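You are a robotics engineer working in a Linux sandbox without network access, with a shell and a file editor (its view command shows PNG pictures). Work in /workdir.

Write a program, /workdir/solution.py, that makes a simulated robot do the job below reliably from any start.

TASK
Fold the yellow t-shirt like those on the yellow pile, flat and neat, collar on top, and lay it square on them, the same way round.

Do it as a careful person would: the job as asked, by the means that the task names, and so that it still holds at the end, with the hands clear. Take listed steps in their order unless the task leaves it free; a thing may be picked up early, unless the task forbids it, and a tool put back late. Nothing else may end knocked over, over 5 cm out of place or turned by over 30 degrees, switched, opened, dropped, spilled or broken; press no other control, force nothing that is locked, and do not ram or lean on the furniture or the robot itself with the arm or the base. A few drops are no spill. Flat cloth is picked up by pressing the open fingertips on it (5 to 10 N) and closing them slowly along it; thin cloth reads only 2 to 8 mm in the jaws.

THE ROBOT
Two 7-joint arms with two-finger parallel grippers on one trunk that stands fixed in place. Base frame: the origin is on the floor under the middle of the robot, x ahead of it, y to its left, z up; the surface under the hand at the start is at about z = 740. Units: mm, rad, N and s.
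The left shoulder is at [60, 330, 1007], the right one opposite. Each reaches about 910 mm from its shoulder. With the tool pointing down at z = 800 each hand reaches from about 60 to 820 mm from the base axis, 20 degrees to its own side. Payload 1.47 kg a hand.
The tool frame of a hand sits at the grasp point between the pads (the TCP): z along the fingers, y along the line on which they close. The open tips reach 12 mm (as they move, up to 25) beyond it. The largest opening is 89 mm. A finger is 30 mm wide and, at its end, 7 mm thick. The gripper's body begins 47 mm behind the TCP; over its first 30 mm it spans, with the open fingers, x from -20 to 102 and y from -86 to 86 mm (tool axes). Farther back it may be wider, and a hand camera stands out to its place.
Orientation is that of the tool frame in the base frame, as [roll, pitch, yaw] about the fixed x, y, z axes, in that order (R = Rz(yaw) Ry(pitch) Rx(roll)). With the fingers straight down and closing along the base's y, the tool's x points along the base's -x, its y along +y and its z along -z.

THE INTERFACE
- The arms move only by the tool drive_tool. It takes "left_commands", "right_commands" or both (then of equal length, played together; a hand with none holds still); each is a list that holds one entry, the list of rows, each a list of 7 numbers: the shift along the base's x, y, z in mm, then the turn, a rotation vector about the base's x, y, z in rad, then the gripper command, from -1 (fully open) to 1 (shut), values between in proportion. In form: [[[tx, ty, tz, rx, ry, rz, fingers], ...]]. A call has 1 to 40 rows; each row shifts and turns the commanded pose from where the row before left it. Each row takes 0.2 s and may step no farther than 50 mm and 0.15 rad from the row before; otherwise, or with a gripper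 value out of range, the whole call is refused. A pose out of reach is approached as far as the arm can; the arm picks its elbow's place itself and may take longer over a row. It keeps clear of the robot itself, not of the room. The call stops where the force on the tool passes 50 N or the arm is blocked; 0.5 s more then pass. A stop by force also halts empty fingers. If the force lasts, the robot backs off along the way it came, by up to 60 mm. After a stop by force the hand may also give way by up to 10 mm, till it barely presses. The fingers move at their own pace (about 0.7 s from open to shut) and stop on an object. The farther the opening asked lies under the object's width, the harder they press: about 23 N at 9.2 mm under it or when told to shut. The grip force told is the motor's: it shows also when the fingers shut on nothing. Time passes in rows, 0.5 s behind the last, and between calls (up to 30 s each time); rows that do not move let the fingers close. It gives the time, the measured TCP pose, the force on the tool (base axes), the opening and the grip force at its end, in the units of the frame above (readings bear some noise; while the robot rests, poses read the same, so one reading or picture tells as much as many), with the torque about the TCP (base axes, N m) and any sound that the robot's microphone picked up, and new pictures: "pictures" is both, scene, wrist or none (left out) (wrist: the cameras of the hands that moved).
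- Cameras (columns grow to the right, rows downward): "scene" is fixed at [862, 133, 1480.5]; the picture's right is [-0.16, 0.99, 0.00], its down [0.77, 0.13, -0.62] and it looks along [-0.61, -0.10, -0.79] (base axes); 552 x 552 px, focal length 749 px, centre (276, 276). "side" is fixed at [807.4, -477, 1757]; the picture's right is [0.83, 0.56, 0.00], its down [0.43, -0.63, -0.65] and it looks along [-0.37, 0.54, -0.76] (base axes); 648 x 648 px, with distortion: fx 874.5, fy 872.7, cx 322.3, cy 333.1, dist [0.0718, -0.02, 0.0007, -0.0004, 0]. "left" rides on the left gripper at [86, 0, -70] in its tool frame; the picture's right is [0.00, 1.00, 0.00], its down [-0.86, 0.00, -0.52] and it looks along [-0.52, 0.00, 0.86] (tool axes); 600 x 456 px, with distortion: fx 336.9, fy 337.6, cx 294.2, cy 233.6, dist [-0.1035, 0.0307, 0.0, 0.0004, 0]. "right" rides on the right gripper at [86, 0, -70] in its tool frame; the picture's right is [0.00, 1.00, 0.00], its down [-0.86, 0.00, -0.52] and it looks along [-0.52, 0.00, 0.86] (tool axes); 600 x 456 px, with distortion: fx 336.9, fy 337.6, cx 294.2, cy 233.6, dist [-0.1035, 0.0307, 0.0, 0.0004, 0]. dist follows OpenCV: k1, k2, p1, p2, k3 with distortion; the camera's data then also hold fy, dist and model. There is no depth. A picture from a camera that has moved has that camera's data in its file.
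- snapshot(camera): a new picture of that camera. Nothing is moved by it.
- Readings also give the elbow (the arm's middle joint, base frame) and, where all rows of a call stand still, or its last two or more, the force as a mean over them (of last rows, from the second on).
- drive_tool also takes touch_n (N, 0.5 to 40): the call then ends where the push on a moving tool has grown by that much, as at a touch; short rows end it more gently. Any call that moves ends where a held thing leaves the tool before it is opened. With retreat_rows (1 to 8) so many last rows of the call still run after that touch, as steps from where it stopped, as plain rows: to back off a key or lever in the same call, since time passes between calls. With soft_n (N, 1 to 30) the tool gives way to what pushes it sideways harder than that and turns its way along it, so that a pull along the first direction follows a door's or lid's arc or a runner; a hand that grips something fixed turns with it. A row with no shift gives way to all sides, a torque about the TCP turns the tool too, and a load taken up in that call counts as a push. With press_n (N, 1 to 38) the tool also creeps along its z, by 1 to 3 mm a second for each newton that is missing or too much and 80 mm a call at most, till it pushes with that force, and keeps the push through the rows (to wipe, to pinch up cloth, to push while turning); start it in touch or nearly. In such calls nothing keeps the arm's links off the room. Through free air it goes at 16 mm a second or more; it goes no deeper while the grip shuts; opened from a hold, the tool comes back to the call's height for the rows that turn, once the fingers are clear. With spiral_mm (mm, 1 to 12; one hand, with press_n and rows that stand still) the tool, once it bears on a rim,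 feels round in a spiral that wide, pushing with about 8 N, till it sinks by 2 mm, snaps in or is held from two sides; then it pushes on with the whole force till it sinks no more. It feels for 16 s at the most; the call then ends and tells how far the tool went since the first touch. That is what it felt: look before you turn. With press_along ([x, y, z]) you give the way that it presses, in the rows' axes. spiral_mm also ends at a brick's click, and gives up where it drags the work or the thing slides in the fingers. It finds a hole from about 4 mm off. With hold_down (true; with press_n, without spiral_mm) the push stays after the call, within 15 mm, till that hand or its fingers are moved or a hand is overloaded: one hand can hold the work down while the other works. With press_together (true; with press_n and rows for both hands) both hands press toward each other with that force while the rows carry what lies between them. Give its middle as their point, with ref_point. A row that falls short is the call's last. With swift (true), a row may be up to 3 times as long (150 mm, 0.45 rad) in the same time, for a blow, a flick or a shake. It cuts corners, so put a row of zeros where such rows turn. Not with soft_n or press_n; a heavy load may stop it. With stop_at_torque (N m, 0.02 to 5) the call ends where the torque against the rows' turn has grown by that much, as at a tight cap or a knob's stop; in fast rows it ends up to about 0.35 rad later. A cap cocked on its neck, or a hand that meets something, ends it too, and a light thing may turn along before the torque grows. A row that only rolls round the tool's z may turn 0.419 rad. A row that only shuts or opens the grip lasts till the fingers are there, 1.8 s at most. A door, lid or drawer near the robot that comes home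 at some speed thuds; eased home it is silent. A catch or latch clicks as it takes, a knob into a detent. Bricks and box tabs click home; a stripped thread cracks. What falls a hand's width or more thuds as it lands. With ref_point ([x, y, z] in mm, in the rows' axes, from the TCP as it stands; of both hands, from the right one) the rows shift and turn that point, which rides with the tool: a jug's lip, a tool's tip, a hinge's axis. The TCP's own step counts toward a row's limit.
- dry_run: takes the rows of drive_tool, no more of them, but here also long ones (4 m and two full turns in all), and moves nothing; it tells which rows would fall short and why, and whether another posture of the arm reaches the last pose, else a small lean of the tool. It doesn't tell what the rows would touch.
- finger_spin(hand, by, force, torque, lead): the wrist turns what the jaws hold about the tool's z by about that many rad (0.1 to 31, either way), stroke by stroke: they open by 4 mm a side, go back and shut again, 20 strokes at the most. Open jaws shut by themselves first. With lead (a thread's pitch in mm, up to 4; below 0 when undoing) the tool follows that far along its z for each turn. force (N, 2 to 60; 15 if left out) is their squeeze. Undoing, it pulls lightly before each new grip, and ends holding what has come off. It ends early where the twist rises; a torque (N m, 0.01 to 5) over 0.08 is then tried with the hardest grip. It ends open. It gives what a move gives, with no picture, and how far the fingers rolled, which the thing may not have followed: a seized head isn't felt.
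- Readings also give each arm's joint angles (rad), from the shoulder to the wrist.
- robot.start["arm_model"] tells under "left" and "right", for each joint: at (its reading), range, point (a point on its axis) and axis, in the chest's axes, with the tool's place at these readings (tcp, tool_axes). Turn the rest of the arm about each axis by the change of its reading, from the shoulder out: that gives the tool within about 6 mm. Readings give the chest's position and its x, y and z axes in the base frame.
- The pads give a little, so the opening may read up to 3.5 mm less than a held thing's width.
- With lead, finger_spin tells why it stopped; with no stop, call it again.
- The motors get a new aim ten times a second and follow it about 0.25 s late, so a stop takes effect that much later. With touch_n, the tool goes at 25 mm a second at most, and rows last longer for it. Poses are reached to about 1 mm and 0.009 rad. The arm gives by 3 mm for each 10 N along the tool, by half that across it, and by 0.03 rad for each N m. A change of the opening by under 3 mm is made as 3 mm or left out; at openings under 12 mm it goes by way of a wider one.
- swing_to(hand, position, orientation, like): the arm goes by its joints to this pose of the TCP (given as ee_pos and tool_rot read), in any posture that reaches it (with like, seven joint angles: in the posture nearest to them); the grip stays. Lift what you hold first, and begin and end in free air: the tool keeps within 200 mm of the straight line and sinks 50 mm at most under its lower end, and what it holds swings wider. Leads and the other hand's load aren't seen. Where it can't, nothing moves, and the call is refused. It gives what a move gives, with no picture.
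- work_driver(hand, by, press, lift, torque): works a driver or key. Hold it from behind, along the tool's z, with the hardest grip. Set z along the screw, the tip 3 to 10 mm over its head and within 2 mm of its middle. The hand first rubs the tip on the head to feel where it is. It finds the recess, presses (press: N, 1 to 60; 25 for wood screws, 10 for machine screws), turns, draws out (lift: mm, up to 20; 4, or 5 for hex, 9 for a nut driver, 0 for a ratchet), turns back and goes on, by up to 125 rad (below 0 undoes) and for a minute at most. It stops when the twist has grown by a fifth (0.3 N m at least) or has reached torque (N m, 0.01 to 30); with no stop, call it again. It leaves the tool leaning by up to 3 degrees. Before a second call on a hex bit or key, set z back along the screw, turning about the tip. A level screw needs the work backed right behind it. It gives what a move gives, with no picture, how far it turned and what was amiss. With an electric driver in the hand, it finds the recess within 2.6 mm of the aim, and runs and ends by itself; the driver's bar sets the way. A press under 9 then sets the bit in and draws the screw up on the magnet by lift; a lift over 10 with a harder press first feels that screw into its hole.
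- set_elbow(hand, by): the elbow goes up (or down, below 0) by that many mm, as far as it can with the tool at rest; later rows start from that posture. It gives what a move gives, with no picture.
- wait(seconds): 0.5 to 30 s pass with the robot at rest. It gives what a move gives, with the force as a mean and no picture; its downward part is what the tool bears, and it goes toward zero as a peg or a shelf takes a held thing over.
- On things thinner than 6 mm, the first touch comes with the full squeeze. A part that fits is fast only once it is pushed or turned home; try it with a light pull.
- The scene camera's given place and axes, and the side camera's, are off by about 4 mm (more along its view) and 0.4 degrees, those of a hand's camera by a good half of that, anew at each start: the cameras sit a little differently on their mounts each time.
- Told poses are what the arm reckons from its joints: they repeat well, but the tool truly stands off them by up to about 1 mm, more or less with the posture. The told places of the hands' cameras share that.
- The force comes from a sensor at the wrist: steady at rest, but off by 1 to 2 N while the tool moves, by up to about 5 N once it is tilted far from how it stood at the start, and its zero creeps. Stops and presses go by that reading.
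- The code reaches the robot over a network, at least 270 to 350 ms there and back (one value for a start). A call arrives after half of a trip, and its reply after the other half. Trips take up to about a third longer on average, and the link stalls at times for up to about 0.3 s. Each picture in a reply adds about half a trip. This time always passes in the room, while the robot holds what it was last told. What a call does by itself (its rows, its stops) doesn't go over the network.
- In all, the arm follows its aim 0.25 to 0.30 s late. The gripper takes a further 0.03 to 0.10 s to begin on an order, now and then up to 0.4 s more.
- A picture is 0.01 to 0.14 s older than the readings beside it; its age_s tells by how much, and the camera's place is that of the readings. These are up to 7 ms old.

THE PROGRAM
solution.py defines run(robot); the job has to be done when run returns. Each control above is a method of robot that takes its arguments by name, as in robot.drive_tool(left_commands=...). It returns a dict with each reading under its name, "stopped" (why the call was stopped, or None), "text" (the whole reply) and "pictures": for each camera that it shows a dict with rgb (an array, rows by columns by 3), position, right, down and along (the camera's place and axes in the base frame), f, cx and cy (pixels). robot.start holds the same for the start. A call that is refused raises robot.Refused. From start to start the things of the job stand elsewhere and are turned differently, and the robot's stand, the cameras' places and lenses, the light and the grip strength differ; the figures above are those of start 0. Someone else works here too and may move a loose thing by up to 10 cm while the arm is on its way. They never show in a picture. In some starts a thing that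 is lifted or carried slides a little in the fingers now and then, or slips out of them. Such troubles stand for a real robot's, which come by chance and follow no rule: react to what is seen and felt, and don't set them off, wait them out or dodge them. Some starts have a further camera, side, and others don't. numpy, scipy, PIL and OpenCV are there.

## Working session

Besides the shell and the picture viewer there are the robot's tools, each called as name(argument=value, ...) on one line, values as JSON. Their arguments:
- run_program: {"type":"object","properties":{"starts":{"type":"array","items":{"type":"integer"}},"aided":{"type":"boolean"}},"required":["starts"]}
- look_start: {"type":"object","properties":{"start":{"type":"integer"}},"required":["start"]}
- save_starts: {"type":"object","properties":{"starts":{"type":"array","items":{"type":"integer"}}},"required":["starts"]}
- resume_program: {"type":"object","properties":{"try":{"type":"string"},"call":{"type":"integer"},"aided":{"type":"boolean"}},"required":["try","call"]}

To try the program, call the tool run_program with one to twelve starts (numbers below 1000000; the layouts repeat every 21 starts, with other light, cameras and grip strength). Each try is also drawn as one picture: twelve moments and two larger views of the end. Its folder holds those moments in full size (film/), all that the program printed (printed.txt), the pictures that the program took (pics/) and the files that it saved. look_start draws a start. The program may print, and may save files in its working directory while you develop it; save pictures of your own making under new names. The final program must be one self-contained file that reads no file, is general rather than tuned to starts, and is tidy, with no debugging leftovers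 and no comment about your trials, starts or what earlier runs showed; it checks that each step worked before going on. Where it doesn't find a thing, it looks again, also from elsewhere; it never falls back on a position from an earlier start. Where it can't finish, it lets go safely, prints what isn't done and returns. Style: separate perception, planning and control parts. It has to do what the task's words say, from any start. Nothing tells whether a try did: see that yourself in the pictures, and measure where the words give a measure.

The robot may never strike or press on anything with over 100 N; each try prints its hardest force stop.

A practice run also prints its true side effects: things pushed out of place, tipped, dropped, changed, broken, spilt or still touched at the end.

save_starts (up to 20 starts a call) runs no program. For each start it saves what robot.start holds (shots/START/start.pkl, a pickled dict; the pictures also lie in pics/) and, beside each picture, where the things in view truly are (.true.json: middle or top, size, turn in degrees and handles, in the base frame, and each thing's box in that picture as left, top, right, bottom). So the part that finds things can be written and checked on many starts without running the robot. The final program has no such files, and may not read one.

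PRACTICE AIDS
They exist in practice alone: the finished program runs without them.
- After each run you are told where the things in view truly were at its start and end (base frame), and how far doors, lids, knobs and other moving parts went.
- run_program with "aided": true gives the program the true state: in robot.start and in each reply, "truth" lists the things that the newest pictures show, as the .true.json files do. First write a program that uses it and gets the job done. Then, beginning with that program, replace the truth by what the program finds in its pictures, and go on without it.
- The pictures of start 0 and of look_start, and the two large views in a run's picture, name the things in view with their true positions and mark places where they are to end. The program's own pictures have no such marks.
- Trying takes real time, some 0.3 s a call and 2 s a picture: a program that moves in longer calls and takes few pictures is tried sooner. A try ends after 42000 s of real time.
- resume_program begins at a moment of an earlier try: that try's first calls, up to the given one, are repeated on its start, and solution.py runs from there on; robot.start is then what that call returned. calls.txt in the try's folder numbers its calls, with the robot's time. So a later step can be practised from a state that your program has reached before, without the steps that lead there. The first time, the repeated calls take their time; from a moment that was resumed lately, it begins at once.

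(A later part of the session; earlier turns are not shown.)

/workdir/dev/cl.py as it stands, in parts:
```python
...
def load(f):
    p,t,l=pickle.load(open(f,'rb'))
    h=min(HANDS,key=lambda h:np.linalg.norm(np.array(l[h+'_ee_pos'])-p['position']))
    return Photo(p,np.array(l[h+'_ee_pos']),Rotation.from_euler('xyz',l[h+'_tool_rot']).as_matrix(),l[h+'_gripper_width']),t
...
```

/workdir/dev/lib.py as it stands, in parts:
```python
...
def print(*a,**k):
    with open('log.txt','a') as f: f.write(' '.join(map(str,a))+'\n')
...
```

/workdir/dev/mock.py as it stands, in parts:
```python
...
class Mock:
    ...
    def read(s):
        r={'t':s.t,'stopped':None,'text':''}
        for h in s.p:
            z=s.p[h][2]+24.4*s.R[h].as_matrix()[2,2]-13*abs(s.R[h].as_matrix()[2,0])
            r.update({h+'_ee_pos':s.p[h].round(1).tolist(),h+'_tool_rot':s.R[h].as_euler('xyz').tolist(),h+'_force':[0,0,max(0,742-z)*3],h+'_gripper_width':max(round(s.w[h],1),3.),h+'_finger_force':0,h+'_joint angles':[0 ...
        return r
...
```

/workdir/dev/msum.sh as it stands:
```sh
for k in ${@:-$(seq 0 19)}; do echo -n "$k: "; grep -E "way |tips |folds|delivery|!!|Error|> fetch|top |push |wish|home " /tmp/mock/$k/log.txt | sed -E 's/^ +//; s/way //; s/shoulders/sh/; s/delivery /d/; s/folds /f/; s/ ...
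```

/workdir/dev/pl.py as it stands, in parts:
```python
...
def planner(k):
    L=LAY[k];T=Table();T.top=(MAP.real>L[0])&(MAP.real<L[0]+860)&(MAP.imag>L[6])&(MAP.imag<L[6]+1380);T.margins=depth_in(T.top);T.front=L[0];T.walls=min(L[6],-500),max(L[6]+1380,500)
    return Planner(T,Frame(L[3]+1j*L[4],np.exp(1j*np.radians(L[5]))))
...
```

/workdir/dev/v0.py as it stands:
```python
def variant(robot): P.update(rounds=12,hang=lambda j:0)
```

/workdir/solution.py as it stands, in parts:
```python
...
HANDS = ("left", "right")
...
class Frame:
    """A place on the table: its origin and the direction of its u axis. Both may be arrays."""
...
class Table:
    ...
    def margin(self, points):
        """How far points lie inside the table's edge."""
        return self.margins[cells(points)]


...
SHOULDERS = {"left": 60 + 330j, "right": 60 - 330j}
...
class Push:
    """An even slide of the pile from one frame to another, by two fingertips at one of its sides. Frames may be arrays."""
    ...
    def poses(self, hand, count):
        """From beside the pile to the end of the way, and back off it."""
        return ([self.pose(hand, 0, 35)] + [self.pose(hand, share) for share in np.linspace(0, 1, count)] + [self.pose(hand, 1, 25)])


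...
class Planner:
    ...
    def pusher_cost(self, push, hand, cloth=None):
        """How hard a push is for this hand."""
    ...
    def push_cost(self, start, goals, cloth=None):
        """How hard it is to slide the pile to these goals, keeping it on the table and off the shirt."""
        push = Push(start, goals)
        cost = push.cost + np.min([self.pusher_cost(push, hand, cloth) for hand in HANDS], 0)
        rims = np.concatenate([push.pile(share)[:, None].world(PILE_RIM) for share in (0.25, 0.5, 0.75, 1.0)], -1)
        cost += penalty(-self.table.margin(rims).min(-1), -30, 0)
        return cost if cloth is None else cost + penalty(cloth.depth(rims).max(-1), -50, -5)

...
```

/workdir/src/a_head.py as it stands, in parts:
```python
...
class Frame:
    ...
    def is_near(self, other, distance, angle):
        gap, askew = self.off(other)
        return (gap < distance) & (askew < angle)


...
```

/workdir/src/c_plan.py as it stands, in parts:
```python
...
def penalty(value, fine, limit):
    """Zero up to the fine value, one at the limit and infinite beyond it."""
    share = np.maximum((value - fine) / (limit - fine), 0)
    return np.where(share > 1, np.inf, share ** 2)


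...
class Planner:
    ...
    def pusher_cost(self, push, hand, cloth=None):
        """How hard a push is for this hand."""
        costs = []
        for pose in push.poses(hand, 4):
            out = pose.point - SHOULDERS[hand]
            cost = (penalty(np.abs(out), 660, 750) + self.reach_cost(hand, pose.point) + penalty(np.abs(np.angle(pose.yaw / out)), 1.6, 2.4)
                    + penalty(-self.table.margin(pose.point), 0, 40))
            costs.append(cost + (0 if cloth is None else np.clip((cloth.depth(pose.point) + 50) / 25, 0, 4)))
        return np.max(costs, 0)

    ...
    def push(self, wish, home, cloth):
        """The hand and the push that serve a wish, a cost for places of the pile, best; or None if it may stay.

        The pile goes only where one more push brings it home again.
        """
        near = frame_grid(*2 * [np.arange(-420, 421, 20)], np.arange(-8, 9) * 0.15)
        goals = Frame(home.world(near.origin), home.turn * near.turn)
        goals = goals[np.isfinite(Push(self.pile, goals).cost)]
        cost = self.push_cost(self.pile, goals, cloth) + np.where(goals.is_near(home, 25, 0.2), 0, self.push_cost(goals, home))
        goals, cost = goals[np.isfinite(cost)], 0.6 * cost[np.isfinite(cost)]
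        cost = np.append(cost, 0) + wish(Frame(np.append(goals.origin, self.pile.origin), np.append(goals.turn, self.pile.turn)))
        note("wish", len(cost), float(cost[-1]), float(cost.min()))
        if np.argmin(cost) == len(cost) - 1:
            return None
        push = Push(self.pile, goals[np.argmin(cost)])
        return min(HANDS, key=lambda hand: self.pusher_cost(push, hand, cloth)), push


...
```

```bash
cd /workdir && cat src/d_ctrl.py dev/hooks.py dev/build.sh
```

```text
# ======================================================================================
# Control
# ======================================================================================

PINCH_OPEN, SHUT = 34.0, 0.0
PINCH_FORCE = 6.0
HOVER = 110.0
ELBOW_UP = [0.0, -0.3, 0.0, 1.3, 0.0, 1.2, 0.0]


class Arms:
    """Moves the hands through poses and reads their sensors."""

    def __init__(self, robot, table):
        self.robot, self.table, self.reading = robot, table, robot.start
        self.jaws = {hand: WIDE_OPEN for hand in HANDS}

    # ---- sensing

    def tcp(self, hand):
        return np.array(self.reading[hand + "_ee_pos"], float)

    def axes(self, hand):
        return Rotation.from_euler("xyz", self.reading[hand + "_tool_rot"]).as_matrix()

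    def tip(self, hand):
        return self.tcp(hand) + FINGERTIP * self.axes(hand)[:, 2]

    def pose(self, hand):
        axes, tip = self.axes(hand), self.tip(hand)
        lean = unit(complex(*axes[:2, 2])) * np.arccos(np.clip(-axes[2, 2], -1, 1))
        yaw = unit(complex(*Rotation.from_rotvec([-lean.imag, lean.real, 0]).apply(axes[:, 0])[:2]))
        level = Pose(complex(*tip[:2]), 0.0, yaw, lean)
        return Pose(level.point, tip[2] - level.tip(axes)[2], yaw, lean)

    def stance(self, hands=HANDS):
        return {hand: self.pose(hand) for hand in hands}

    def opening(self, hand):
        return self.reading[hand + "_gripper_width"]

    def holds(self, hand):
        return self.jaws[hand] == SHUT and self.opening(hand) > 0.7

    def swivel(self, hand):
        """How far the elbow stands to the left of the upright plane through shoulder and wrist."""
        wrist = complex(*(self.tip(hand) - HAND_LENGTH * self.axes(hand)[:, 2])[:2]) - SHOULDERS[hand]
        return np.imag((complex(*self.reading[hand + "_elbow"][:2]) - SHOULDERS[hand]) / unit(wrist))

    def is_wound(self, hand):
        """Whether the upper arm or the forearm is twisted far about itself."""
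        joints = self.reading[hand + "_joint angles"]
        return max(abs(joints[2]), abs(joints[4])) > 1.6

    def photo(self, hand):
        picture = self.robot.snapshot(camera=hand)["pictures"][hand]
        return Photo(picture, self.tcp(hand), self.axes(hand), self.opening(hand))

    # ---- moving

    def swing(self, hand, pose):
        """Go to a pose by the joints, ending with the elbow up and the wrist unwound."""
        axes = pose.axes()
        self.reading = self.robot.swing_to(hand=hand, position=(pose.tip(axes) - FINGERTIP * axes[:, 2]).tolist(),
                                           orientation=Rotation.from_matrix(axes).as_euler("xyz").tolist(), like=ELBOW_UP)
        if self.reading["stopped"]:
            raise Setback(f"a swing was stopped: {self.reading['stopped']}")

    def raise_elbows(self, hands):
        """Bring elbows back up that have sunk to the side."""
        for hand in hands:
            beside_wall = self.table.off_walls(1j * self.reading[hand + "_elbow"][1]) < 150
            if abs(self.swivel(hand)) > (40 if beside_wall else 110):
                note("swivel", float(self.swivel(hand)))
                self.reading = self.robot.set_elbow(hand=hand, by=120)
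                note("swivel", float(self.swivel(hand)))

    def drive(self, rows, **options):
        """Play rows of (shift, turn) for each hand, with the jaws as they are set; gives why they were stopped."""
        by_wall = any(self.table.off_walls(SHOULDERS[hand]) < 260 for hand in rows)
        count = P["chunk"] if by_wall and not options else 40  # short calls let the elbows be watched
        for first in range(0, len(next(iter(rows.values()))), count):
            self.raise_elbows(rows)
            commands = {hand + "_commands": [[[*map(float, row), command(self.jaws[hand])] for row in steps[first:first + count]]]
                        for hand, steps in rows.items()}
            self.reading = self.robot.drive_tool(**commands, **options)
            if self.reading["stopped"]:
                break
        return self.reading["stopped"]

    def rows_through(self, stances, paces):
        """Rows that lead the fingertips straight from stance to stance, so many mm in each row."""
        now = {hand: (self.tip(hand), self.axes(hand)) for hand in stances[0]}
        rows = {hand: [] for hand in now}
        for stance, pace in zip(stances, np.broadcast_to(paces, len(stances))):
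            goal = {hand: (pose.tip(pose.axes()), pose.axes()) for hand, pose in stance.items()}
            shifts = {hand: goal[hand][0] - now[hand][0] for hand in now}
            turns = {hand: Rotation.from_matrix(goal[hand][1] @ now[hand][1].T).as_rotvec() for hand in now}
            count = max(int(np.ceil(max(np.linalg.norm(shifts[hand]) / pace, np.linalg.norm(turns[hand]) / 0.14, 0.1))) for hand in now)
            for hand, (tip, axes) in now.items():
                shares = np.linspace(0, 1, count + 1)[:, None]
                tcps = tip + shares * shifts[hand] - FINGERTIP * Rotation.from_rotvec(shares * turns[hand]).apply(axes[:, 2])
                rows[hand] += [np.append(shift, turns[hand] / count) for shift in np.diff(tcps, axis=0)]
            now = goal
        return rows

    def follow(self, stances, paces=45.0, jaws=None, touch=None):
        """Move through stances; with touch, gives whether that force ended the move early."""
        if jaws is not None:
            self.jaws.update({hand: jaws for hand in stances[0]})
        stopped = self.drive(self.rows_through(stances, paces), **({"touch_n": touch} if touch else {}))
        if stopped and touch:
            return True
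        if stopped:
            raise Setback(f"a move was stopped: {stopped}")
        for hand, pose in stances[-1].items():
            if np.linalg.norm(pose.tip(pose.axes()) - self.tip(hand)) > 15:
                raise Setback(f"the {hand} hand fell short of its goal")
        return False

    def travel(self, stance, jaws):
        """Bring empty hands to a stance in free air, by the joints if the straight way is barred."""
        try:
            self.follow([stance], jaws=jaws)
        except Setback:
            for poses in ({hand: rest_pose(hand) for hand in HANDS}, stance):
                for hand, pose in poses.items():
                    self.swing(hand, pose)
        for hand, pose in stance.items():
            if self.is_wound(hand):
                with suppress(self.robot.Refused):
                    self.swing(hand, pose)

    # ---- handling cloth

    def pinch(self, stance, opening, thickness, shift=0j):
        """From above, press the open fingertips on the cloth and shut them, shifting the hands meanwhile."""
        self.follow([raised(stance, thickness + 45)], jaws=opening)
        self.follow([raised(stance, thickness)], 10, touch=10)
        openings = np.concatenate([np.full(P["still"], opening), np.linspace(opening, SHUT, P["shut"] + 1)[1:]])
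        shifts = -np.diff(openings, prepend=opening) / opening * shift
        rises = np.diff(np.maximum.accumulate(finger_reach(openings)), prepend=finger_reach(opening)) * P["rise"]
        rows = [np.column_stack([pairs(shifts), rises, np.zeros((len(rises), 3)), command(openings)]).tolist()]
        self.jaws.update({hand: SHUT for hand in stance})
        self.reading = self.robot.drive_tool(**{hand + "_commands": rows for hand in stance}, press_n=PINCH_FORCE, press_along=[0, 0, -1])
        if self.reading["stopped"] or not all(self.holds(hand) for hand in stance):
            raise Setback("a pinch took no cloth")

    def carry(self, stances, paces):
        """Move with cloth in the fingers and make sure that it is still there."""
        self.follow(stances, paces)
        if not all(self.holds(hand) for hand in stances[0]):
            raise Setback("the cloth slipped out of the fingers")

    def release(self, stance, away=0j):
        """Open the fingers, stroke what they held flat in the given direction and lift them."""
        with suppress(Setback):
            self.follow([raised(stance, 0, away * 0.5 * PINCH_OPEN)], 6, jaws=PINCH_OPEN)
            self.follow([raised(stance, 2, away * P["sweep"]), raised(stance, 30, away * (P["sweep"] + 8)),
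                         raised(stance, HOVER, away * (P["sweep"] + 8))], [12, 20, 45])
        self.lift(stance)

    def push(self, stances):
        """From above the first stance, lower the open fingers and lead them through the stances; then lift them."""
        self.follow([raised(stances[0], 70)])
        if self.follow(stances[:1], 10, touch=8) and self.pose(*stances[0]).height > 5:
            raise Setback("something lies beside the pile")
        if self.follow(stances[1:-1], 10, touch=15):
            raise Setback("the pile does not slide")
        self.follow([stances[-1], raised(stances[-1], HOVER + 10)], [10, 30])

    def lift(self, hands):
        """Open these hands and raise them, a little towards their shoulders, until they are clear of the table's things."""
        for hand in hands:
            pose = self.pose(hand)
            if self.jaws[hand] == SHUT:
                self.jaws[hand] = PINCH_OPEN
                self.drive({hand: [np.zeros(6)]})
            if pose.height < HOVER - 10:
                with suppress(Setback):
                    self.follow([raised({hand: pose}, 25), raised({hand: pose}, HOVER + 20 - pose.height, 25 * unit(SHOULDERS[hand] - pose.point))], 20)


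def command(opening):
    return 1 - 2 * opening / WIDE_OPEN


def raised(stance, by, shift=0j):
    return {hand: Pose(pose.point + shift, pose.height + by, pose.yaw, pose.lean) for hand, pose in stance.items()}


# ---------------- development tracing (not part of the final program)
import pickle, time, traceback, functools
np.set_printoptions(precision=1, suppress=True, linewidth=200)
_t0 = time.time(); _depth = [0]; _n = [0]; _calls = [0]
def _short(v):
    if isinstance(v, (complex, np.complexfloating)): return f"({v.real:.2f},{v.imag:.2f})" if abs(v) < 3 else f"({v.real:.0f},{v.imag:.0f})"
    if isinstance(v, (float, np.floating)): return f"{v:.2f}"
    if isinstance(v, Pose): return f"P[{_short(complex(v.point))} h{v.height:.0f} yaw{np.degrees(np.angle(v.yaw)):.0f} lean{abs(v.lean):.2f}@{np.degrees(np.angle(v.lean)):.0f}]"
    if isinstance(v, Frame) and np.ndim(v.origin) == 0: return f"F[{_short(complex(v.origin))} {np.degrees(np.angle(v.turn)):.0f}]"
    if isinstance(v, dict): return "{" + " ".join(f"{str(k)[:1]}:{_short(x)}" for k, x in v.items()) + "}"
    if isinstance(v, (list, tuple)): return "[" + " ".join(_short(x) for x in v[:8]) + "]"
    if isinstance(v, np.ndarray): return _short(list(v)) if v.size <= 8 and v.ndim == 1 else (_short(v.item()) if v.ndim == 0 else f"arr{v.shape}")
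    if isinstance(v, (str, int, bool, type(None), np.integer, np.bool_)): return str(v)
    return type(v).__name__
def note(*a):
    with open("log.txt", "a") as f: f.write("  " * _depth[0] + " ".join(map(_short, a)) + "\n")
class _Robot:
    def __init__(s, r): s._r = r; s.start = r.start; s.Refused = r.Refused; s.last = r.start
    def __getattr__(s, name):
        def call(**kw):
            _calls[0] += 1
            r = getattr(s._r, name)(**kw)
            if name == "snapshot":
                _n[0] += 1; cam = kw["camera"]
                pickle.dump((r["pictures"][cam], r.get("truth"), {k: v for k, v in s.last.items() if k not in ("pictures", "truth")}), open(f"p{_n[0]:02d}_{cam}.pkl", "wb"))
                t = r.get("truth") or []
                t = t["things"] if isinstance(t, dict) else t
                note(f"#{_calls[0]} snap p{_n[0]:02d}_{cam}", *[f"open={x.get('lies_open')}" for x in t if "school" in x["name"]])
            elif "t" in r:
                s.last = r
                n = max([len(v[0]) for k, v in kw.items() if k.endswith("commands")] + [0])
                odd = [l for l in r["text"].split("\n") if any(w in l for w in ("short", "sound", "heard", "reach", "clear"))]
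                note(f"#{_calls[0]} {name[:5]}{n} t={r['t']:.1f}/{time.time()-_t0:.0f}", *[f"{h[0]}:{np.array(r[h+'_ee_pos'])}F{np.array(r[h+'_force'])}w{r[h+'_gripper_width']} J{np.array(r[h+'_joint angles'])[[2,4,5,6]]} ey{r[h+'_elbow'][1]:.0f}" for h in HANDS if h + "_commands" in kw or kw.get("hand") == h], "STOP " + str(r["stopped"]) if r["stopped"] else "", " ".join(odd)[:300])
            return r
        return call
def _traced(f, label):
    @functools.wraps(f)
    def g(s, *a, **k):
        note(">", label, *a, *[f"{x}={_short(y)}" for x, y in k.items()]); _depth[0] += 1
        try: r = f(s, *a, **k)
        except Exception as e:
            note("!!", label, repr(e)); raise
        finally: _depth[0] -= 1
        if r is not None and not isinstance(r, (Photo, Cloth)): note("<", label, r)
        return r
    return g
for _k, _f in list(vars(Job).items()):
    if callable(_f) and not _k.startswith("_") and not isinstance(_f, staticmethod) and _k not in ("photo_of", "holds", "inset", "pile_in", "hover", "far_tips", "next_folds", "advance", "lay", "repeat", "slide_pile"): setattr(Job, _k, _traced(_f, _k))
_run = run
def run(robot):
    key = int(abs(robot.start["left_ee_pos"][0] * 10 + robot.start["right_ee_pos"][1] * 10))
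    if "variant" in globals(): variant(robot)
    try: _run(_Robot(robot))
    except Exception: note(traceback.format_exc()); print("EXC", traceback.format_exc()[-160:])
_STARTS = np.array([[401, 231, 1080, 443, -136, 998], [379, 101, 1090, 358, -160, 1088], [547, 342, 1029, 442, -138, 1001], [420, 193, 1037, 426, -180, 1047], [408, 494, 1028, 462, 25, 1088], [420, 194, 1034, 438, -148, 1031], [346, 407, 1105, 459, 59, 1032], [355, 164, 1091, 451, -101, 1050], [478, 430, 1000, 382, -82, 1059], [424, 510, 1106, 462, 22, 1012], [348, 483, 1100, 463, 21, 1087], [416, 487, 1094, 462, -22, 1059], [404, 449, 1105, 388, 46, 1093], [420, 193, 1062, 432, -165, 1028], [432, 482, 1048, 389, 43, 1049], [384, 516, 1074, 461, 41, 1013], [390, 250, 1105, 378, -100, 1092], [528, 10, 1041, 449, -452, 1001], [459, 59, 1007, 476, -460, 1065], [396, 473, 1088, 463, 10, 1065]])
def layout(robot):
    return int(np.argmin(np.abs(_STARTS - (list(robot.start["left_ee_pos"]) + list(robot.start["right_ee_pos"]))).sum(1)))
#!/bin/bash
cd /workdir
if [ "$1" = final ]; then cat src/[a-e]_*.py > solution.py; else cat src/[a-e]_*.py dev/hooks.py $1 > solution.py; fi
python -m py_compile solution.py && wc -l solution.py
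```

```bash
cd /workdir && bash dev/build.sh dev/v0.py && (python dev/mock.py $(seq 0 9) > /tmp/m1.txt 2>&1 & python dev/mock.py $(seq 10 19) > /tmp/m2.txt 2>&1; wait); cat /tmp/m1.txt /tmp/m2.txt | cut -c1-200; bash dev/msum.sh
```

```text
1694 solution.py
Done: the shirt lies folded on the pile.
0 cpu 9 t 304 0 setbacks
Done: the shirt lies folded on the pile.
1 cpu 7 t 236 0 setbacks
Done: the shirt lies folded on the pile.
2 cpu 7 t 233 0 setbacks
Done: the shirt lies folded on the pile.
3 cpu 7 t 275 0 setbacks
Done: the shirt lies folded on the pile.
4 cpu 7 t 311 0 setbacks
Done: the shirt lies folded on the pile.
5 cpu 7 t 274 0 setbacks
Not done: the pile does not stand where it stood.
6 cpu 8 t 297 0 setbacks
Done: the shirt lies folded on the pile.
7 cpu 7 t 233 0 setbacks
Done: the shirt lies folded on the pile.
8 cpu 7 t 259 0 setbacks
Done: the shirt lies folded on the pile.
9 cpu 11 t 425 0 setbacks
Done: the shirt lies folded on the pile.
10 cpu 8 t 326 0 setbacks
Done: the shirt lies folded on the pile.
11 cpu 7 t 308 0 setbacks
Done: the shirt lies folded on the pile.
12 cpu 7 t 328 0 setbacks
Done: the shirt lies folded on the pile.
13 cpu 6 t 233 0 setbacks
Done: the shirt lies folded on the pile.
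14 cpu 7 t 309 0 setbacks
Done: the shirt lies folded on the pile.
15 cpu 7 t 312 0 setbacks
Done: the shirt lies folded on the pile.
16 cpu 7 t 271 0 setbacks
Done: the shirt lies folded on the pile.
17 cpu 7 t 336 0 setbacks
Done: the shirt lies folded on the pile.
18 cpu 9 t 376 0 setbacks
Done: the shirt lies folded on the pile.
19 cpu 7 t 314 0 setbacks
0: wish 73 6.5 5.7;push right 739,-244@-61 729,-226@-61;.;tips 1.5 440,105@90 189.0;.;hem 4.2 440,315@60;.;sh 6.2 605,390@0;f[0.7 0.1];f[0.1];f[1.8];wish 347 4.1 2.5;push right 736,-231@-59 614,-16@-70;.;d0.9;top;home 620,-20@-68 739,-244@-61;wish 289 285.6 0.7;push right 620,-20@-68 739,-244@-61;home 745,-248@-60 739,-244@-61;

1: .;tips 0.6 385,90@82 192.9;.;hem 1.1 400,300@60;.;sh 3.1 325,90@75;f[0.7 0.0];f[0.0];f[1.0];.;d1.2;top;

2: .;tips 1.1 400,210@75 191.3;.;hem 1.1 400,330@60;.;sh 3.7 325,150@82;f[0.3 0.1];f[0.1];f[0.9];.;d1.2;top;

3: .;tips 2.1 820,135@-90 185.8;.;hem 2.0 475,300@60;.;sh 9.2 625,345@7;f[2.1 0.1];f[0.1];f[3.7];wish 533 2.2 1.4;push right 668,-255@-66 592,-135@-57;.;d1.3;top;home 598,-140@-55 668,-255@-66;wish 314 82.3 0.6;push right 598,-140@-55 668,-255@-66;home 674,-259@-64 668,-255@-66;

4: wish 91 22.7 8.6;push left 666,-84@-121 575,-239@-112;.;tips 1.4 816,105@-90 191.2;.;hem 2.6 456,165@82;.;sh 8.7 666,345@-8;f[1.2 0.1];f[0.1];f[3.4];wish 33 2.8 2.7;push right 581,-244@-110 649,-73@-112;.;d1.3;top;home 655,-78@-110 666,-84@-121;

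5: wish 230 5.6 4.0;push right 649,-370@-74 596,-261@-65;.;tips 0.7 765,90@-105 184.8;.;hem 0.6 405,330@60;.;sh 4.3 345,90@90;f[0.2 0.2];f[0.2];f[1.1];.;d1.1;top;home 602,-266@-63 649,-370@-74;wish 624 60.0 0.6;push right 602,-266@-63 649,-370@-74;home 655,-375@-71 649,-370@-74;

6: wish 327 22.3 4.9;push right 587,-122@-121 549,-262@-95;.;tips 0.9 418,120@82 187.3;.;hem 1.9 403,330@60;.;sh 4.2 343,120@82;f[0.4 0.0];f[0.0];f[1.1];.;d1.0;top;home 555,-268@-92 587,-122@-121;.;home 555,-268@-92 587,-122@-121;.;home 555,-268@-92 587,-122@-121;.;home 555,-268@-92 587,-122@-121;.;home 555,-268@-92 587,-122@-121;.;

7: .;tips 0.7 400,165@75 188.3;.;hem 1.2 400,330@60;.;sh 3.3 325,135@82;f[0.3 0.1];f[0.1];f[0.8];.;d1.2;top;

8: .;tips 0.7 746,105@-105 189.0;.;hem 0.6 401,330@60;.;sh 4.4 341,150@82;f[0.5 0.1];f[0.1];f[1.1];.;d0.9;top;

9: .;tips 2.1 785,195@-90 187.3;.;hem 1.2 440,360@60;.;sh 9.0 635,405@-8;f[0.7 0.1];f[0.1];f[inf];.;sh inf None;tips 1.9 785,210@-98 190.8;.;hem 1.0 440,345@60;.;sh 9.7 380,210@82;f[1.3 0.3];f[0.4];f[2.0];.;d0.9;top;

10: wish 540 22.0 3.7;push right 518,-26@-87 488,-227@-113;.;tips 0.7 398,180@75 188.6;.;hem 1.1 398,330@60;.;sh 4.2 353,285@53;f[3.2 0.2];f[0.2];f[1.4];.;push right 494,-233@-110 519,-46@-79;.;d1.2;top;home 525,-50@-75 518,-26@-87;wish 1636 4.9 1.1;push left 525,-50@-75 518,-26@-87;home 524,-30@-84 518,-26@-87;

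11: wish 357 4.7 3.5;push right 532,-121@-69 593,-227@-61;.;tips 0.8 406,180@75 188.3;.;hem 1.2 391,345@60;.;sh 3.8 316,75@98;f[0.0 0.2];f[0.0];f[1.0];.;d1.1;top;home 599,-232@-59 532,-121@-69;wish 500 75.4 0.7;push right 599,-232@-59 532,-121@-69;home 537,-127@-69 532,-121@-69;

12: wish 652 22.1 6.5;push left 594,60@-77 636,-218@-86;.;tips 1.5 796,105@-98 189.3;.;hem 0.9 436,315@60;.;sh 6.4 631,375@-8;f[0.5 0.1];f[0.1];f[1.6];wish 201 2.0 1.5;push right 642,-222@-83 598,40@-86;.;d2.4;top;home 604,35@-85 594,60@-77;wish 1664 3.9 2.8;push right 604,35@-85 590,79@-77;home 596,74@-76 594,60@-77;

13: .;tips 0.6 395,90@82 193.2;.;hem 1.4 710,150@-120;.;sh 2.5 350,240@45;f[0.9 0.1];f[0.2];f[1.7];.;d1.9;top;

14: wish 899 22.1 3.7;push left 582,-54@-115 470,-200@-132;.;tips 0.7 400,225@75 188.7;.;hem 1.1 400,330@60;.;sh 4.3 355,285@53;f[3.3 0.2];f[0.2];f[1.4];.;d1.1;top;home 476,-206@-130 582,-54@-115;wish 1508 155.0 1.0;push left 476,-206@-130 582,-54@-115;home 588,-60@-113 582,-54@-115;

15: wish 677 22.0 3.4;push left 578,-73@-56 408,-213@-47;.;tips 0.5 365,225@75 189.7;.;hem 0.5 710,150@-120;.;sh 3.0 335,270@53;f[2.0 0.2];f[0.2];f[1.0];.;d1.8;top;home 413,-219@-46 578,-73@-56;wish 630 216.1 0.8;push left 413,-219@-46 578,-73@-56;home 584,-78@-56 578,-73@-56;

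16: wish 324 3.0 2.6;push right 521,-202@-94 513,-301@-86;.;tips 0.5 361,240@75 188.0;.;hem 0.5 721,150@-120;.;sh 2.4 346,270@45;f[1.1 0.3];f[0.3];f[1.2];wish 210 1.0 0.8;push right 520,-306@-84 501,-200@-86;.;d1.2;top;home 507,-204@-84 521,-202@-94;

17: wish 1144 4.1 3.4;push right 585,-488@-117 595,-336@-65;.;tips 0.7 382,135@75 194.1;.;hem 1.2 712,0@-120;.;sh 2.7 352,240@45;f[0.9 0.1];f[0.1];f[1.7];wish 524 1.6 1.5;push right 600,-341@-63 541,-220@-57;.;d1.9;top;home 547,-225@-54 585,-488@-117;wish 687 367.4 0.8;push right 547,-225@-54 585,-488@-117;home 591,-493@-113 585,-488@-117;

18: .;tips 1.2 816,-15@-83 190.8;wish 384 7.9 7.4;push right 660,-584@-119 642,-369@-59;.;hem inf None;tips 1.0 816,30@-90 192.2;.;hem 2.2 456,30@90;.;sh 9.2 621,345@7;f[2.1 0.1];f[0.1];f[3.7];wish 238 2.8 2.0;push right 648,-374@-56 583,-268@-50;.;d1.7;top;home 589,-273@-48 660,-584@-119;wish 233 522.3 1.0;push right 589,-273@-48 660,-584@-119;home 666,-589@-115 660,-584@-119;

19: wish 158 22.3 11.3;push left 668,37@-114 553,-175@-131;.;tips 2.5 822,165@-90 189.1;.;hem 2.0 477,315@60;.;sh 10.5 642,405@0;f[1.8 0.3];f[0.3];f[4.1];.;d0.8;top;home 559,-180@-128 668,37@-114;wish 453 264.3 2.3;push right 559,-180@-128 668,37@-105;home 674,32@-104 668,37@-114;
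```

```bash
cd /workdir && cat dev/pl.py && cat > /tmp/t6.py <<'E'
import sys; sys.path.insert(0,'/workdir'); sys.path.insert(0,'/workdir/dev')
from pl import *
import solution as S
from solution import *
pl=planner(6)
home=Frame(587-122j,np.exp(1j*np.radians(-121)))
for p in (Frame(549-262j,np.exp(1j*np.radians(-95))),Frame(555-268j,np.exp(1j*np.radians(-92)))):
    g=Frame(np.array([home.origin]),np.array([home.turn]))
    pu=Push(p,g)
    print(pu.cost,pu.way,pu.shift,pu.contact,[pl.pusher_cost(pu,h) for h in HANDS],pl.push_cost(p,g))
    for h in HANDS:
        for pose in pu.poses(h,4):
            out=pose.point-SHOULDERS[h]; print(h,pose.point,abs(out),np.angle(pose.yaw/out),pl.table.margin(pose.point))
E
python /tmp/t6.py; grep -E "wish|home" /tmp/mock/6/log.txt
```

```text
exec(open('dev/cl.py').read())
from mock import LAY
def planner(k):
    L=LAY[k];T=Table();T.top=(MAP.real>L[0])&(MAP.real<L[0]+860)&(MAP.imag>L[6])&(MAP.imag<L[6]+1380);T.margins=depth_in(T.top);T.front=L[0];T.walls=min(L[6],-500),max(L[6]+1380,500)
    return Planner(T,Frame(L[3]+1j*L[4],np.exp(1j*np.radians(L[5]))))
def FF(x,y,a): return Frame(x+1j*y,np.exp(1j*np.radians(a)))
def sf(f): return f"({f.origin.real:.0f},{f.origin.imag:.0f},{np.degrees(np.angle(f.turn)):.0f})"
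[1.2] [-1.-0.j] [-146.1-7.2j] [101.-15.4j] [array([inf]), array([1.])] [2.1]
left [521.9-396.1j] [860.6] [-0.7] [35.]
left [524.9-361.3j] [833.1] [-0.7] [69.]
left [515.8-308.1j] [784.1] [-0.9] [123.]
left [514.7-254.2j] [740.3] [-1.1] [177.]
left [521.8-200.7j] [703.5] [-1.3] [203.]
left [508.9-222.1j] [711.6] [-1.2] [189.]
right [521.9-396.1j] [466.6] [-1.5] [35.]
right [524.9-361.3j] [466.] [-1.6] [69.]
right [515.8-308.1j] [456.3] [-1.9] [123.]
right [514.7-254.2j] [461.] [-2.1] [177.]
right [521.8-200.7j] [479.6] [-2.4] [203.]
right [508.9-222.1j] [461.7] [-2.3] [189.]
[1.2] [-1.-0.j] [-150.7-10.9j] [101.-14.8j] [array([inf]), array([inf])] [inf]
left [535.4-403.4j] [874.] [-0.6] [27.]
left [536.6-368.4j] [845.6] [-0.6] [63.]
left [522.4-313.7j] [792.5] [-0.8] [117.]
left [517.6-257.3j] [744.5] [-1.] [173.]
left [522.3-200.9j] [704.] [-1.3] [203.]
left [509.4-222.4j] [712.1] [-1.2] [191.]
right [535.4-403.4j] [481.1] [-1.5] [27.]
right [536.6-368.4j] [478.2] [-1.5] [63.]
right [522.4-313.7j] [462.7] [-1.8] [117.]
right [517.6-257.3j] [463.3] [-2.1] [173.]
right [522.3-200.9j] [479.9] [-2.4] [203.]
right [509.4-222.4j] [462.1] [-2.3] [191.]
wish 327 22.39 4.91
wish 6 2.84 2.84
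wish 5 2.85 2.85
wish 6 2.86 2.86
wish 6 1.54 1.54
  home F[(555,-268) -92] F[(587,-122) -121]
  wish 6 110.55 110.55
  home F[(555,-268) -92] F[(587,-122) -121]
  wish 6 110.55 110.55
  home F[(555,-268) -92] F[(587,-122) -121]
  wish 6 110.55 110.55
  home F[(555,-268) -92] F[(587,-122) -121]
  wish 6 110.55 110.55
  home F[(555,-268) -92] F[(587,-122) -121]
  wish 6 110.55 110.55
```

```bash
cd /workdir && python - <<'E'
import re
s=open('src/c_plan.py').read()
s=s.replace("penalty(np.abs(np.angle(pose.yaw / out)), 1.6, 2.4)","penalty(np.abs(np.angle(pose.yaw / out)), 1.6, 2.65)")
s=s.replace("""        cost = self.push_cost(self.pile, goals, cloth) + np.where(goals.is_near(home, 25, 0.2), 0, self.push_cost(goals, home))
        goals, cost = goals[np.isfinite(cost)], 0.6 * cost[np.isfinite(cost)]
""","""        back = np.where(goals.is_near(home, 25, 0.2), 0, self.push_cost(goals, home))
        cost = self.push_cost(self.pile, goals, cloth) + np.where(back < 2.1, back, np.inf)
        goals, cost = goals[np.isfinite(cost)], 1.2 + 0.6 * cost[np.isfinite(cost)]
""")
s=s.replace("The pile goes only where one more push brings it home again.","The pile goes only where one more push brings it home again with ease.")
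open('src/c_plan.py','w').write(s)
E
bash dev/build.sh dev/v0.py && (python dev/mock.py $(seq 0 9) > /tmp/m1.txt 2>&1 & python dev/mock.py $(seq 10 19) > /tmp/m2.txt 2>&1; wait); cat /tmp/m1.txt /tmp/m2.txt | grep -v Done | cut -c1-200 | tr '\n' ';'; bash dev/msum.sh | grep -v '^$'
```

```text
1695 solution.py
0 cpu 9 t 284 0 setbacks;1 cpu 7 t 236 0 setbacks;2 cpu 7 t 233 0 setbacks;3 cpu 7 t 232 0 setbacks;4 cpu 8 t 304 0 setbacks;5 cpu 8 t 276 0 setbacks;6 cpu 8 t 305 0 setbacks;7 cpu 8 t 233 0 setbacks;8 cpu 7 t 259 0 setbacks;9 cpu 11 t 425 0 setbacks;10 cpu 8 t 311 0 setbacks;11 cpu 8 t 308 0 setbacks;12 cpu 7 t 309 0 setbacks;13 cpu 6 t 233 0 setbacks;14 cpu 8 t 309 0 setbacks;15 cpu 7 t 312 0 setbacks;16 cpu 7 t 227 0 setbacks;17 cpu 8 t 318 0 setbacks;Not done: the shirt does not lie folded on the pile.;18 cpu 13 t 417 0 setbacks;Not done: the shirt does not lie folded on the pile.;Not done: the pile does not stand where it stood.;19 cpu 18 t 493 0 setbacks;0: .;tips 1.4 440,90@90 189.0;.;hem 4.1 440,300@60;.;sh 6.1 620,360@-8;f[0.4 0.1];f[0.1];f[1.6];wish 200 11.0 3.7;push right 739,-244@-61 606,-43@-53;.;d1.2;top;home 612,-49@-51 739,-244@-61;wish 239 241.5 1.9;push right 612,-49@-51 739,-244@-61;home 745,-250@-59 739,-244@-61;
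1: .;tips 0.6 385,90@82 192.9;.;hem 1.1 400,300@60;.;sh 3.1 325,90@75;f[0.7 0.0];f[0.0];f[1.0];.;d1.2;top;
2: .;tips 1.1 400,210@75 191.3;.;hem 1.1 400,330@60;.;sh 3.7 325,150@82;f[0.3 0.1];f[0.1];f[0.9];.;d1.2;top;
3: .;tips 2.1 820,135@-90 185.8;.;hem 2.0 475,300@60;.;sh 9.2 625,345@7;f[2.1 0.1];f[0.1];f[3.7];.;d1.7;top;
4: wish 103 22.7 8.8;push left 666,-84@-121 619,-242@-86;.;tips 1.7 816,120@-90 187.6;.;hem 2.2 456,165@75;.;sh 9.1 621,345@7;f[2.0 0.1];f[0.1];f[3.7];.;d1.4;top;home 625,-246@-82 666,-84@-121;wish 67 144.6 2.4;push right 625,-246@-82 666,-84@-121;home 673,-88@-117 666,-84@-121;
5: wish 184 5.6 5.2;push right 649,-370@-74 602,-280@-57;.;tips 0.7 765,90@-105 184.8;.;hem 0.6 405,330@60;.;sh 4.2 345,60@90;f[0.2 0.2];f[0.2];f[1.0];.;d1.0;top;home 608,-285@-53 649,-370@-74;wish 453 46.2 2.0;push right 608,-285@-53 649,-370@-74;home 655,-375@-71 649,-370@-74;
6: wish 198 22.3 5.8;push right 587,-122@-121 532,-252@-95;.;tips 0.9 748,90@-105 187.3;.;hem 0.6 403,330@60;.;sh 4.3 343,135@82;f[0.5 0.1];f[0.0];f[1.1];.;d1.0;top;home 538,-257@-93 587,-122@-121;wish 407 102.9 2.4;push right 538,-257@-93 587,-122@-121;home 593,-126@-119 587,-122@-121;
7: .;tips 0.7 400,165@75 188.3;.;hem 1.2 400,330@60;.;sh 3.3 325,135@82;f[0.3 0.1];f[0.1];f[0.8];.;d1.2;top;
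8: .;tips 0.7 746,105@-105 189.0;.;hem 0.6 401,330@60;.;sh 4.4 341,150@82;f[0.5 0.1];f[0.1];f[1.1];.;d0.9;top;
9: .;tips 2.1 785,195@-90 187.3;.;hem 1.2 440,360@60;.;sh 9.0 635,405@-8;f[0.7 0.1];f[0.1];f[inf];.;sh inf None;tips 1.9 785,210@-98 190.8;.;hem 1.0 440,345@60;.;sh 9.7 380,210@82;f[1.3 0.3];f[0.4];f[2.0];.;d0.9;top;
10: wish 431 22.0 4.9;push right 518,-26@-87 568,-223@-61;.;tips 0.7 398,195@75 188.6;.;hem 1.0 398,330@60;.;sh 3.8 323,120@90;f[0.1 0.1];f[0.1];f[1.0];.;d1.3;top;home 574,-228@-59 518,-26@-87;wish 554 206.8 2.0;push right 574,-228@-59 518,-26@-87;home 524,-31@-85 518,-26@-87;
11: .;push right 532,-121@-69 593,-227@-61;.;tips 0.8 406,180@75 188.3;.;hem 1.2 391,345@60;.;sh 3.8 316,75@98;f[0.0 0.2];f[0.0];f[1.0];.;d1.1;top;home 599,-232@-59 532,-121@-69;wish 427 75.4 1.9;push right 599,-232@-59 532,-121@-69;home 537,-127@-69 532,-121@-69;
12: wish 482 22.1 7.5;push left 594,60@-77 636,-218@-77;.;tips 1.3 796,135@-98 189.3;.;hem 0.9 436,330@60;.;sh 6.6 631,390@-8;f[0.5 0.1];f[0.1];f[1.5];.;d1.4;top;home 642,-223@-75 594,60@-77;wish 406 364.9 2.0;push right 642,-223@-75 594,60@-77;home 600,55@-76 594,60@-77;
13: .;tips 0.6 395,90@82 193.2;.;hem 1.4 710,150@-120;.;sh 2.5 350,240@45;f[0.9 0.1];f[0.2];f[1.7];.;d1.9;top;
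14: wish 651 22.1 4.9;push left 582,-54@-115 470,-200@-132;.;tips 0.7 400,225@75 188.7;.;hem 1.1 400,330@60;.;sh 4.3 355,285@53;f[3.3 0.2];f[0.2];f[1.4];.;d1.1;top;home 476,-206@-130 582,-54@-115;wish 1119 155.0 2.2;push left 476,-206@-130 582,-54@-115;home 588,-60@-113 582,-54@-115;
15: wish 348 22.0 4.6;push left 578,-73@-56 408,-213@-47;.;tips 0.5 365,225@75 189.7;.;hem 0.5 710,150@-120;.;sh 3.0 335,270@53;f[2.0 0.2];f[0.2];f[1.0];.;d1.8;top;home 413,-219@-46 578,-73@-56;wish 184 216.1 2.0;push left 413,-219@-46 578,-73@-56;home 584,-78@-56 578,-73@-56;
16: .;tips 0.5 361,240@75 188.0;.;hem 0.5 721,150@-120;.;sh 4.4 331,180@82;f[0.6 0.1];f[0.1];f[1.0];.;d0.7;top;
17: .;tips 0.5 382,-105@105 194.1;.;hem 1.5 712,0@-120;.;sh 2.4 322,180@53;f[0.7 0.1];f[0.1];f[1.4];wish 1046 11.0 2.8;push right 585,-488@-116 575,-148@-65;.;d1.5;top;home 581,-154@-64 585,-488@-116;wish 616 533.9 2.0;push right 581,-154@-64 585,-488@-116;home 591,-494@-114 585,-488@-116;
18: .;tips 1.2 816,-15@-83 190.8;.;hem inf None;tips 0.9 816,0@-90 192.2;.;hem 2.0 471,-255@120;.;sh 9.0 621,-345@172;f[0.1 2.0];f[0.1];f[3.7];.;dinf;> fetch arr(11,);.;sh 10.7 621,-345@172;f[0.1 2.0];f[0.1];f[3.7];
19: wish 273 22.3 10.1;push left 668,37@-114 611,-244@-79;.;tips 1.8 822,120@-90 189.1;.;hem 2.1 477,285@60;.;sh 15.6 702,345@-15;f[1.8 0.1];f[0.1];f[inf];.;sh inf None;tips 1.9 822,135@-90 191.7;.;hem 2.1 477,285@60;.;sh 15.8 882,135@-90;.;sh 19.7 882,135@-90;.;hem 2.0 477,285@60;.;sh 15.8 882,135@-90;home 616,-249@-77 668,37@-114;wish 15 392.2 184.4;push right 616,-249@-77 606,-154@-105;home 612,-160@-101 668,37@-114;.;home 612,-160@-103 668,37@-114;.;home 612,-160@-102 668,37@-114;.;home 612,-159@-104 668,37@-114;.;
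```

```bash
cd /workdir && ls shots | tr '\n' ' '; ls shots/6/pics; grep -n "LAY" dev/mock.py | head -3; sed -n '/^LAY/,/}/p' dev/mock.py | cut -c1-1500 | head -8; python - <<'E'
from PIL import Image
ims=[Image.open(f'/workdir/shots/{k}/pics/000_scene.png').convert('RGB').resize((440,440)) for k in (6,18,19,9,4,12)]
W=Image.new('RGB',(1320,880))
for i,m in enumerate(ims): W.paste(m,(440*(i%3),440*(i//3)))
W.save('/workdir/view/a.png')
E
```

```text
0 1 10 11 12 13 14 15 16 17 18 19 2 3 4 5 6 7 8 9 000_left.json
000_left.png
000_left.true.json
000_right.json
000_right.png
000_right.true.json
000_scene.json
000_scene.png
000_scene.true.json
000_side.json
000_side.png
000_side.true.json
4:LAY={0:(370,549,94,739,-244,-61,-626),1:(270,412,-12,474,-332,-69,-760),2:(270,519,5,520,-234,-65,-636),3:(420,612,36,668,-254,-64,-686),4:(416,685,267,666,-83,-121,-376),5:(320,529,17,649,-370,-73,-690),6:(318,506,222,587,-122,-121,-432),7:(270,425,92,571,-250,-73,-640),8:(315,528,194,523,-263,-105,-540),9:(370,514,199,553,-150,-75,-400),10:(268,499,291,518,-25,-88,-378),11:(275,523,223,532,-122,-69,-420),12:(366,516,330,594,60,-78,-378),13:(220,393,39,519,-392,-64,-674),14:(270,454,303,582,-54,-115,-380),15:(220,413,165,578,-73,-56,-474),16:(215,391,120,521,-201,-95,-600),17:(222,389,-152,585,-488,-118,-882),18:(416,619,-165,660,-584,-120,-878),19:(422,660,253,668,37,-114,-378)}
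9:        s.g=g;s.L=LAY[k];s.start=pickle.load(open(f'/workdir/shots/{k}/start.pkl','rb'));s.start.pop('truth',None)
LAY={0:(370,549,94,739,-244,-61,-626),1:(270,412,-12,474,-332,-69,-760),2:(270,519,5,520,-234,-65,-636),3:(420,612,36,668,-254,-64,-686),4:(416,685,267,666,-83,-121,-376),5:(320,529,17,649,-370,-73,-690),6:(318,506,222,587,-122,-121,-432),7:(270,425,92,571,-250,-73,-640),8:(315,528,194,523,-263,-105,-540),9:(370,514,199,553,-150,-75,-400),10:(268,499,291,518,-25,-88,-378),11:(275,523,223,532,-122,-69,-420),12:(366,516,330,594,60,-78,-378),13:(220,393,39,519,-392,-64,-674),14:(270,454,303,582,-54,-115,-380),15:(220,413,165,578,-73,-56,-474),16:(215,391,120,521,-201,-95,-600),17:(222,389,-152,585,-488,-118,-882),18:(416,619,-165,660,-584,-120,-878),19:(422,660,253,668,37,-114,-378)}
class Refused(Exception): pass
class Mock:
    Refused=Refused
    def __init__(s,k,g):
        s.g=g;s.L=LAY[k];s.start=pickle.load(open(f'/workdir/shots/{k}/start.pkl','rb'));s.start.pop('truth',None)
```

View /workdir/view/a.png

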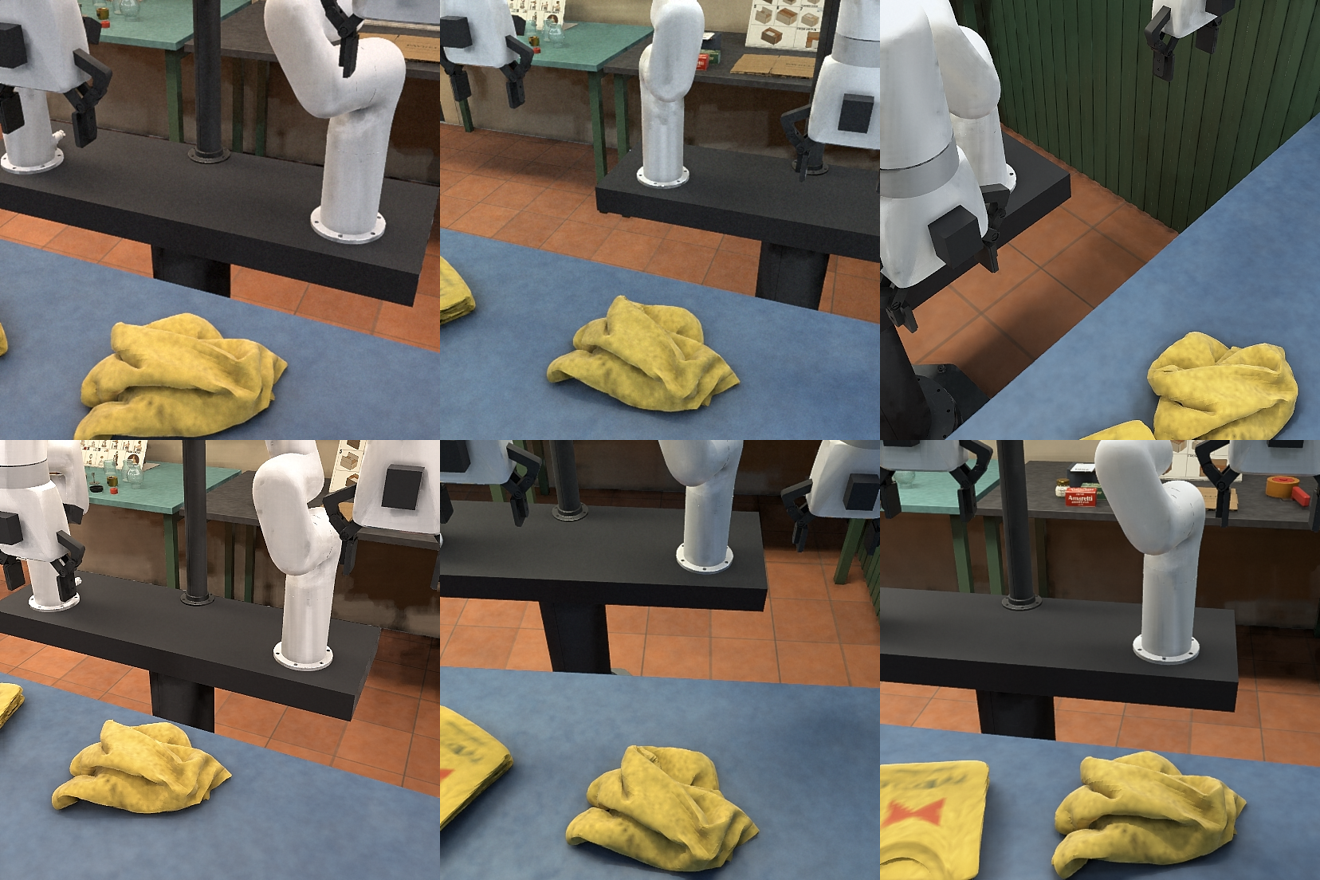

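```bash
cd /workdir && ls runs | tr '\n' ' ' | cut -c1-1500; python - <<'E'
from PIL import Image
import glob,pickle
fs=[]
for k in (10,12,4,6,9,19):
    g=sorted(glob.glob(f'/workdir/runs/01[014]_start{k}/p02_right.pkl'))
    if g: fs.append(g[-1])
print(fs)
W=Image.new('RGB',(1500,760))
for i,f in enumerate(fs[:6]):
    W.paste(Image.fromarray(pickle.load(open(f,'rb'))[0]['rgb']).resize((500,380)),(500*(i%3),380*(i//3)))
W.save('/workdir/view/a.png')
E
```

```text
002_start1 003_start0 004_start0 004_start11 004_start8 004_start9 005_start0 005_start1 005_start13 005_start16 005_start17 005_start18 005_start5 005_start7 006_start5 007_start1 008_start1 009_start0 009_start10 009_start12 009_start13 009_start15 009_start17 009_start18 009_start19 009_start2 009_start3 009_start4 009_start6 010_start0 010_start1 010_start13 010_start15 010_start16 010_start17 010_start18 010_start2 010_start3 010_start5 010_start7 010_start8 011_start0 011_start1 011_start10 011_start13 011_start16 011_start17 011_start18 011_start2 011_start3 011_start5 011_start7 011_start8 012_start7 013_start7 014_start0 014_start1 014_start10 014_start13 014_start15 014_start17 014_start18 014_start3 014_start4 014_start5 014_start6 014_start9 015_start12 015_start18 
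['/workdir/runs/014_start10/p02_right.pkl', '/workdir/runs/014_start4/p02_right.pkl', '/workdir/runs/014_start6/p02_right.pkl', '/workdir/runs/014_start9/p02_right.pkl']
```

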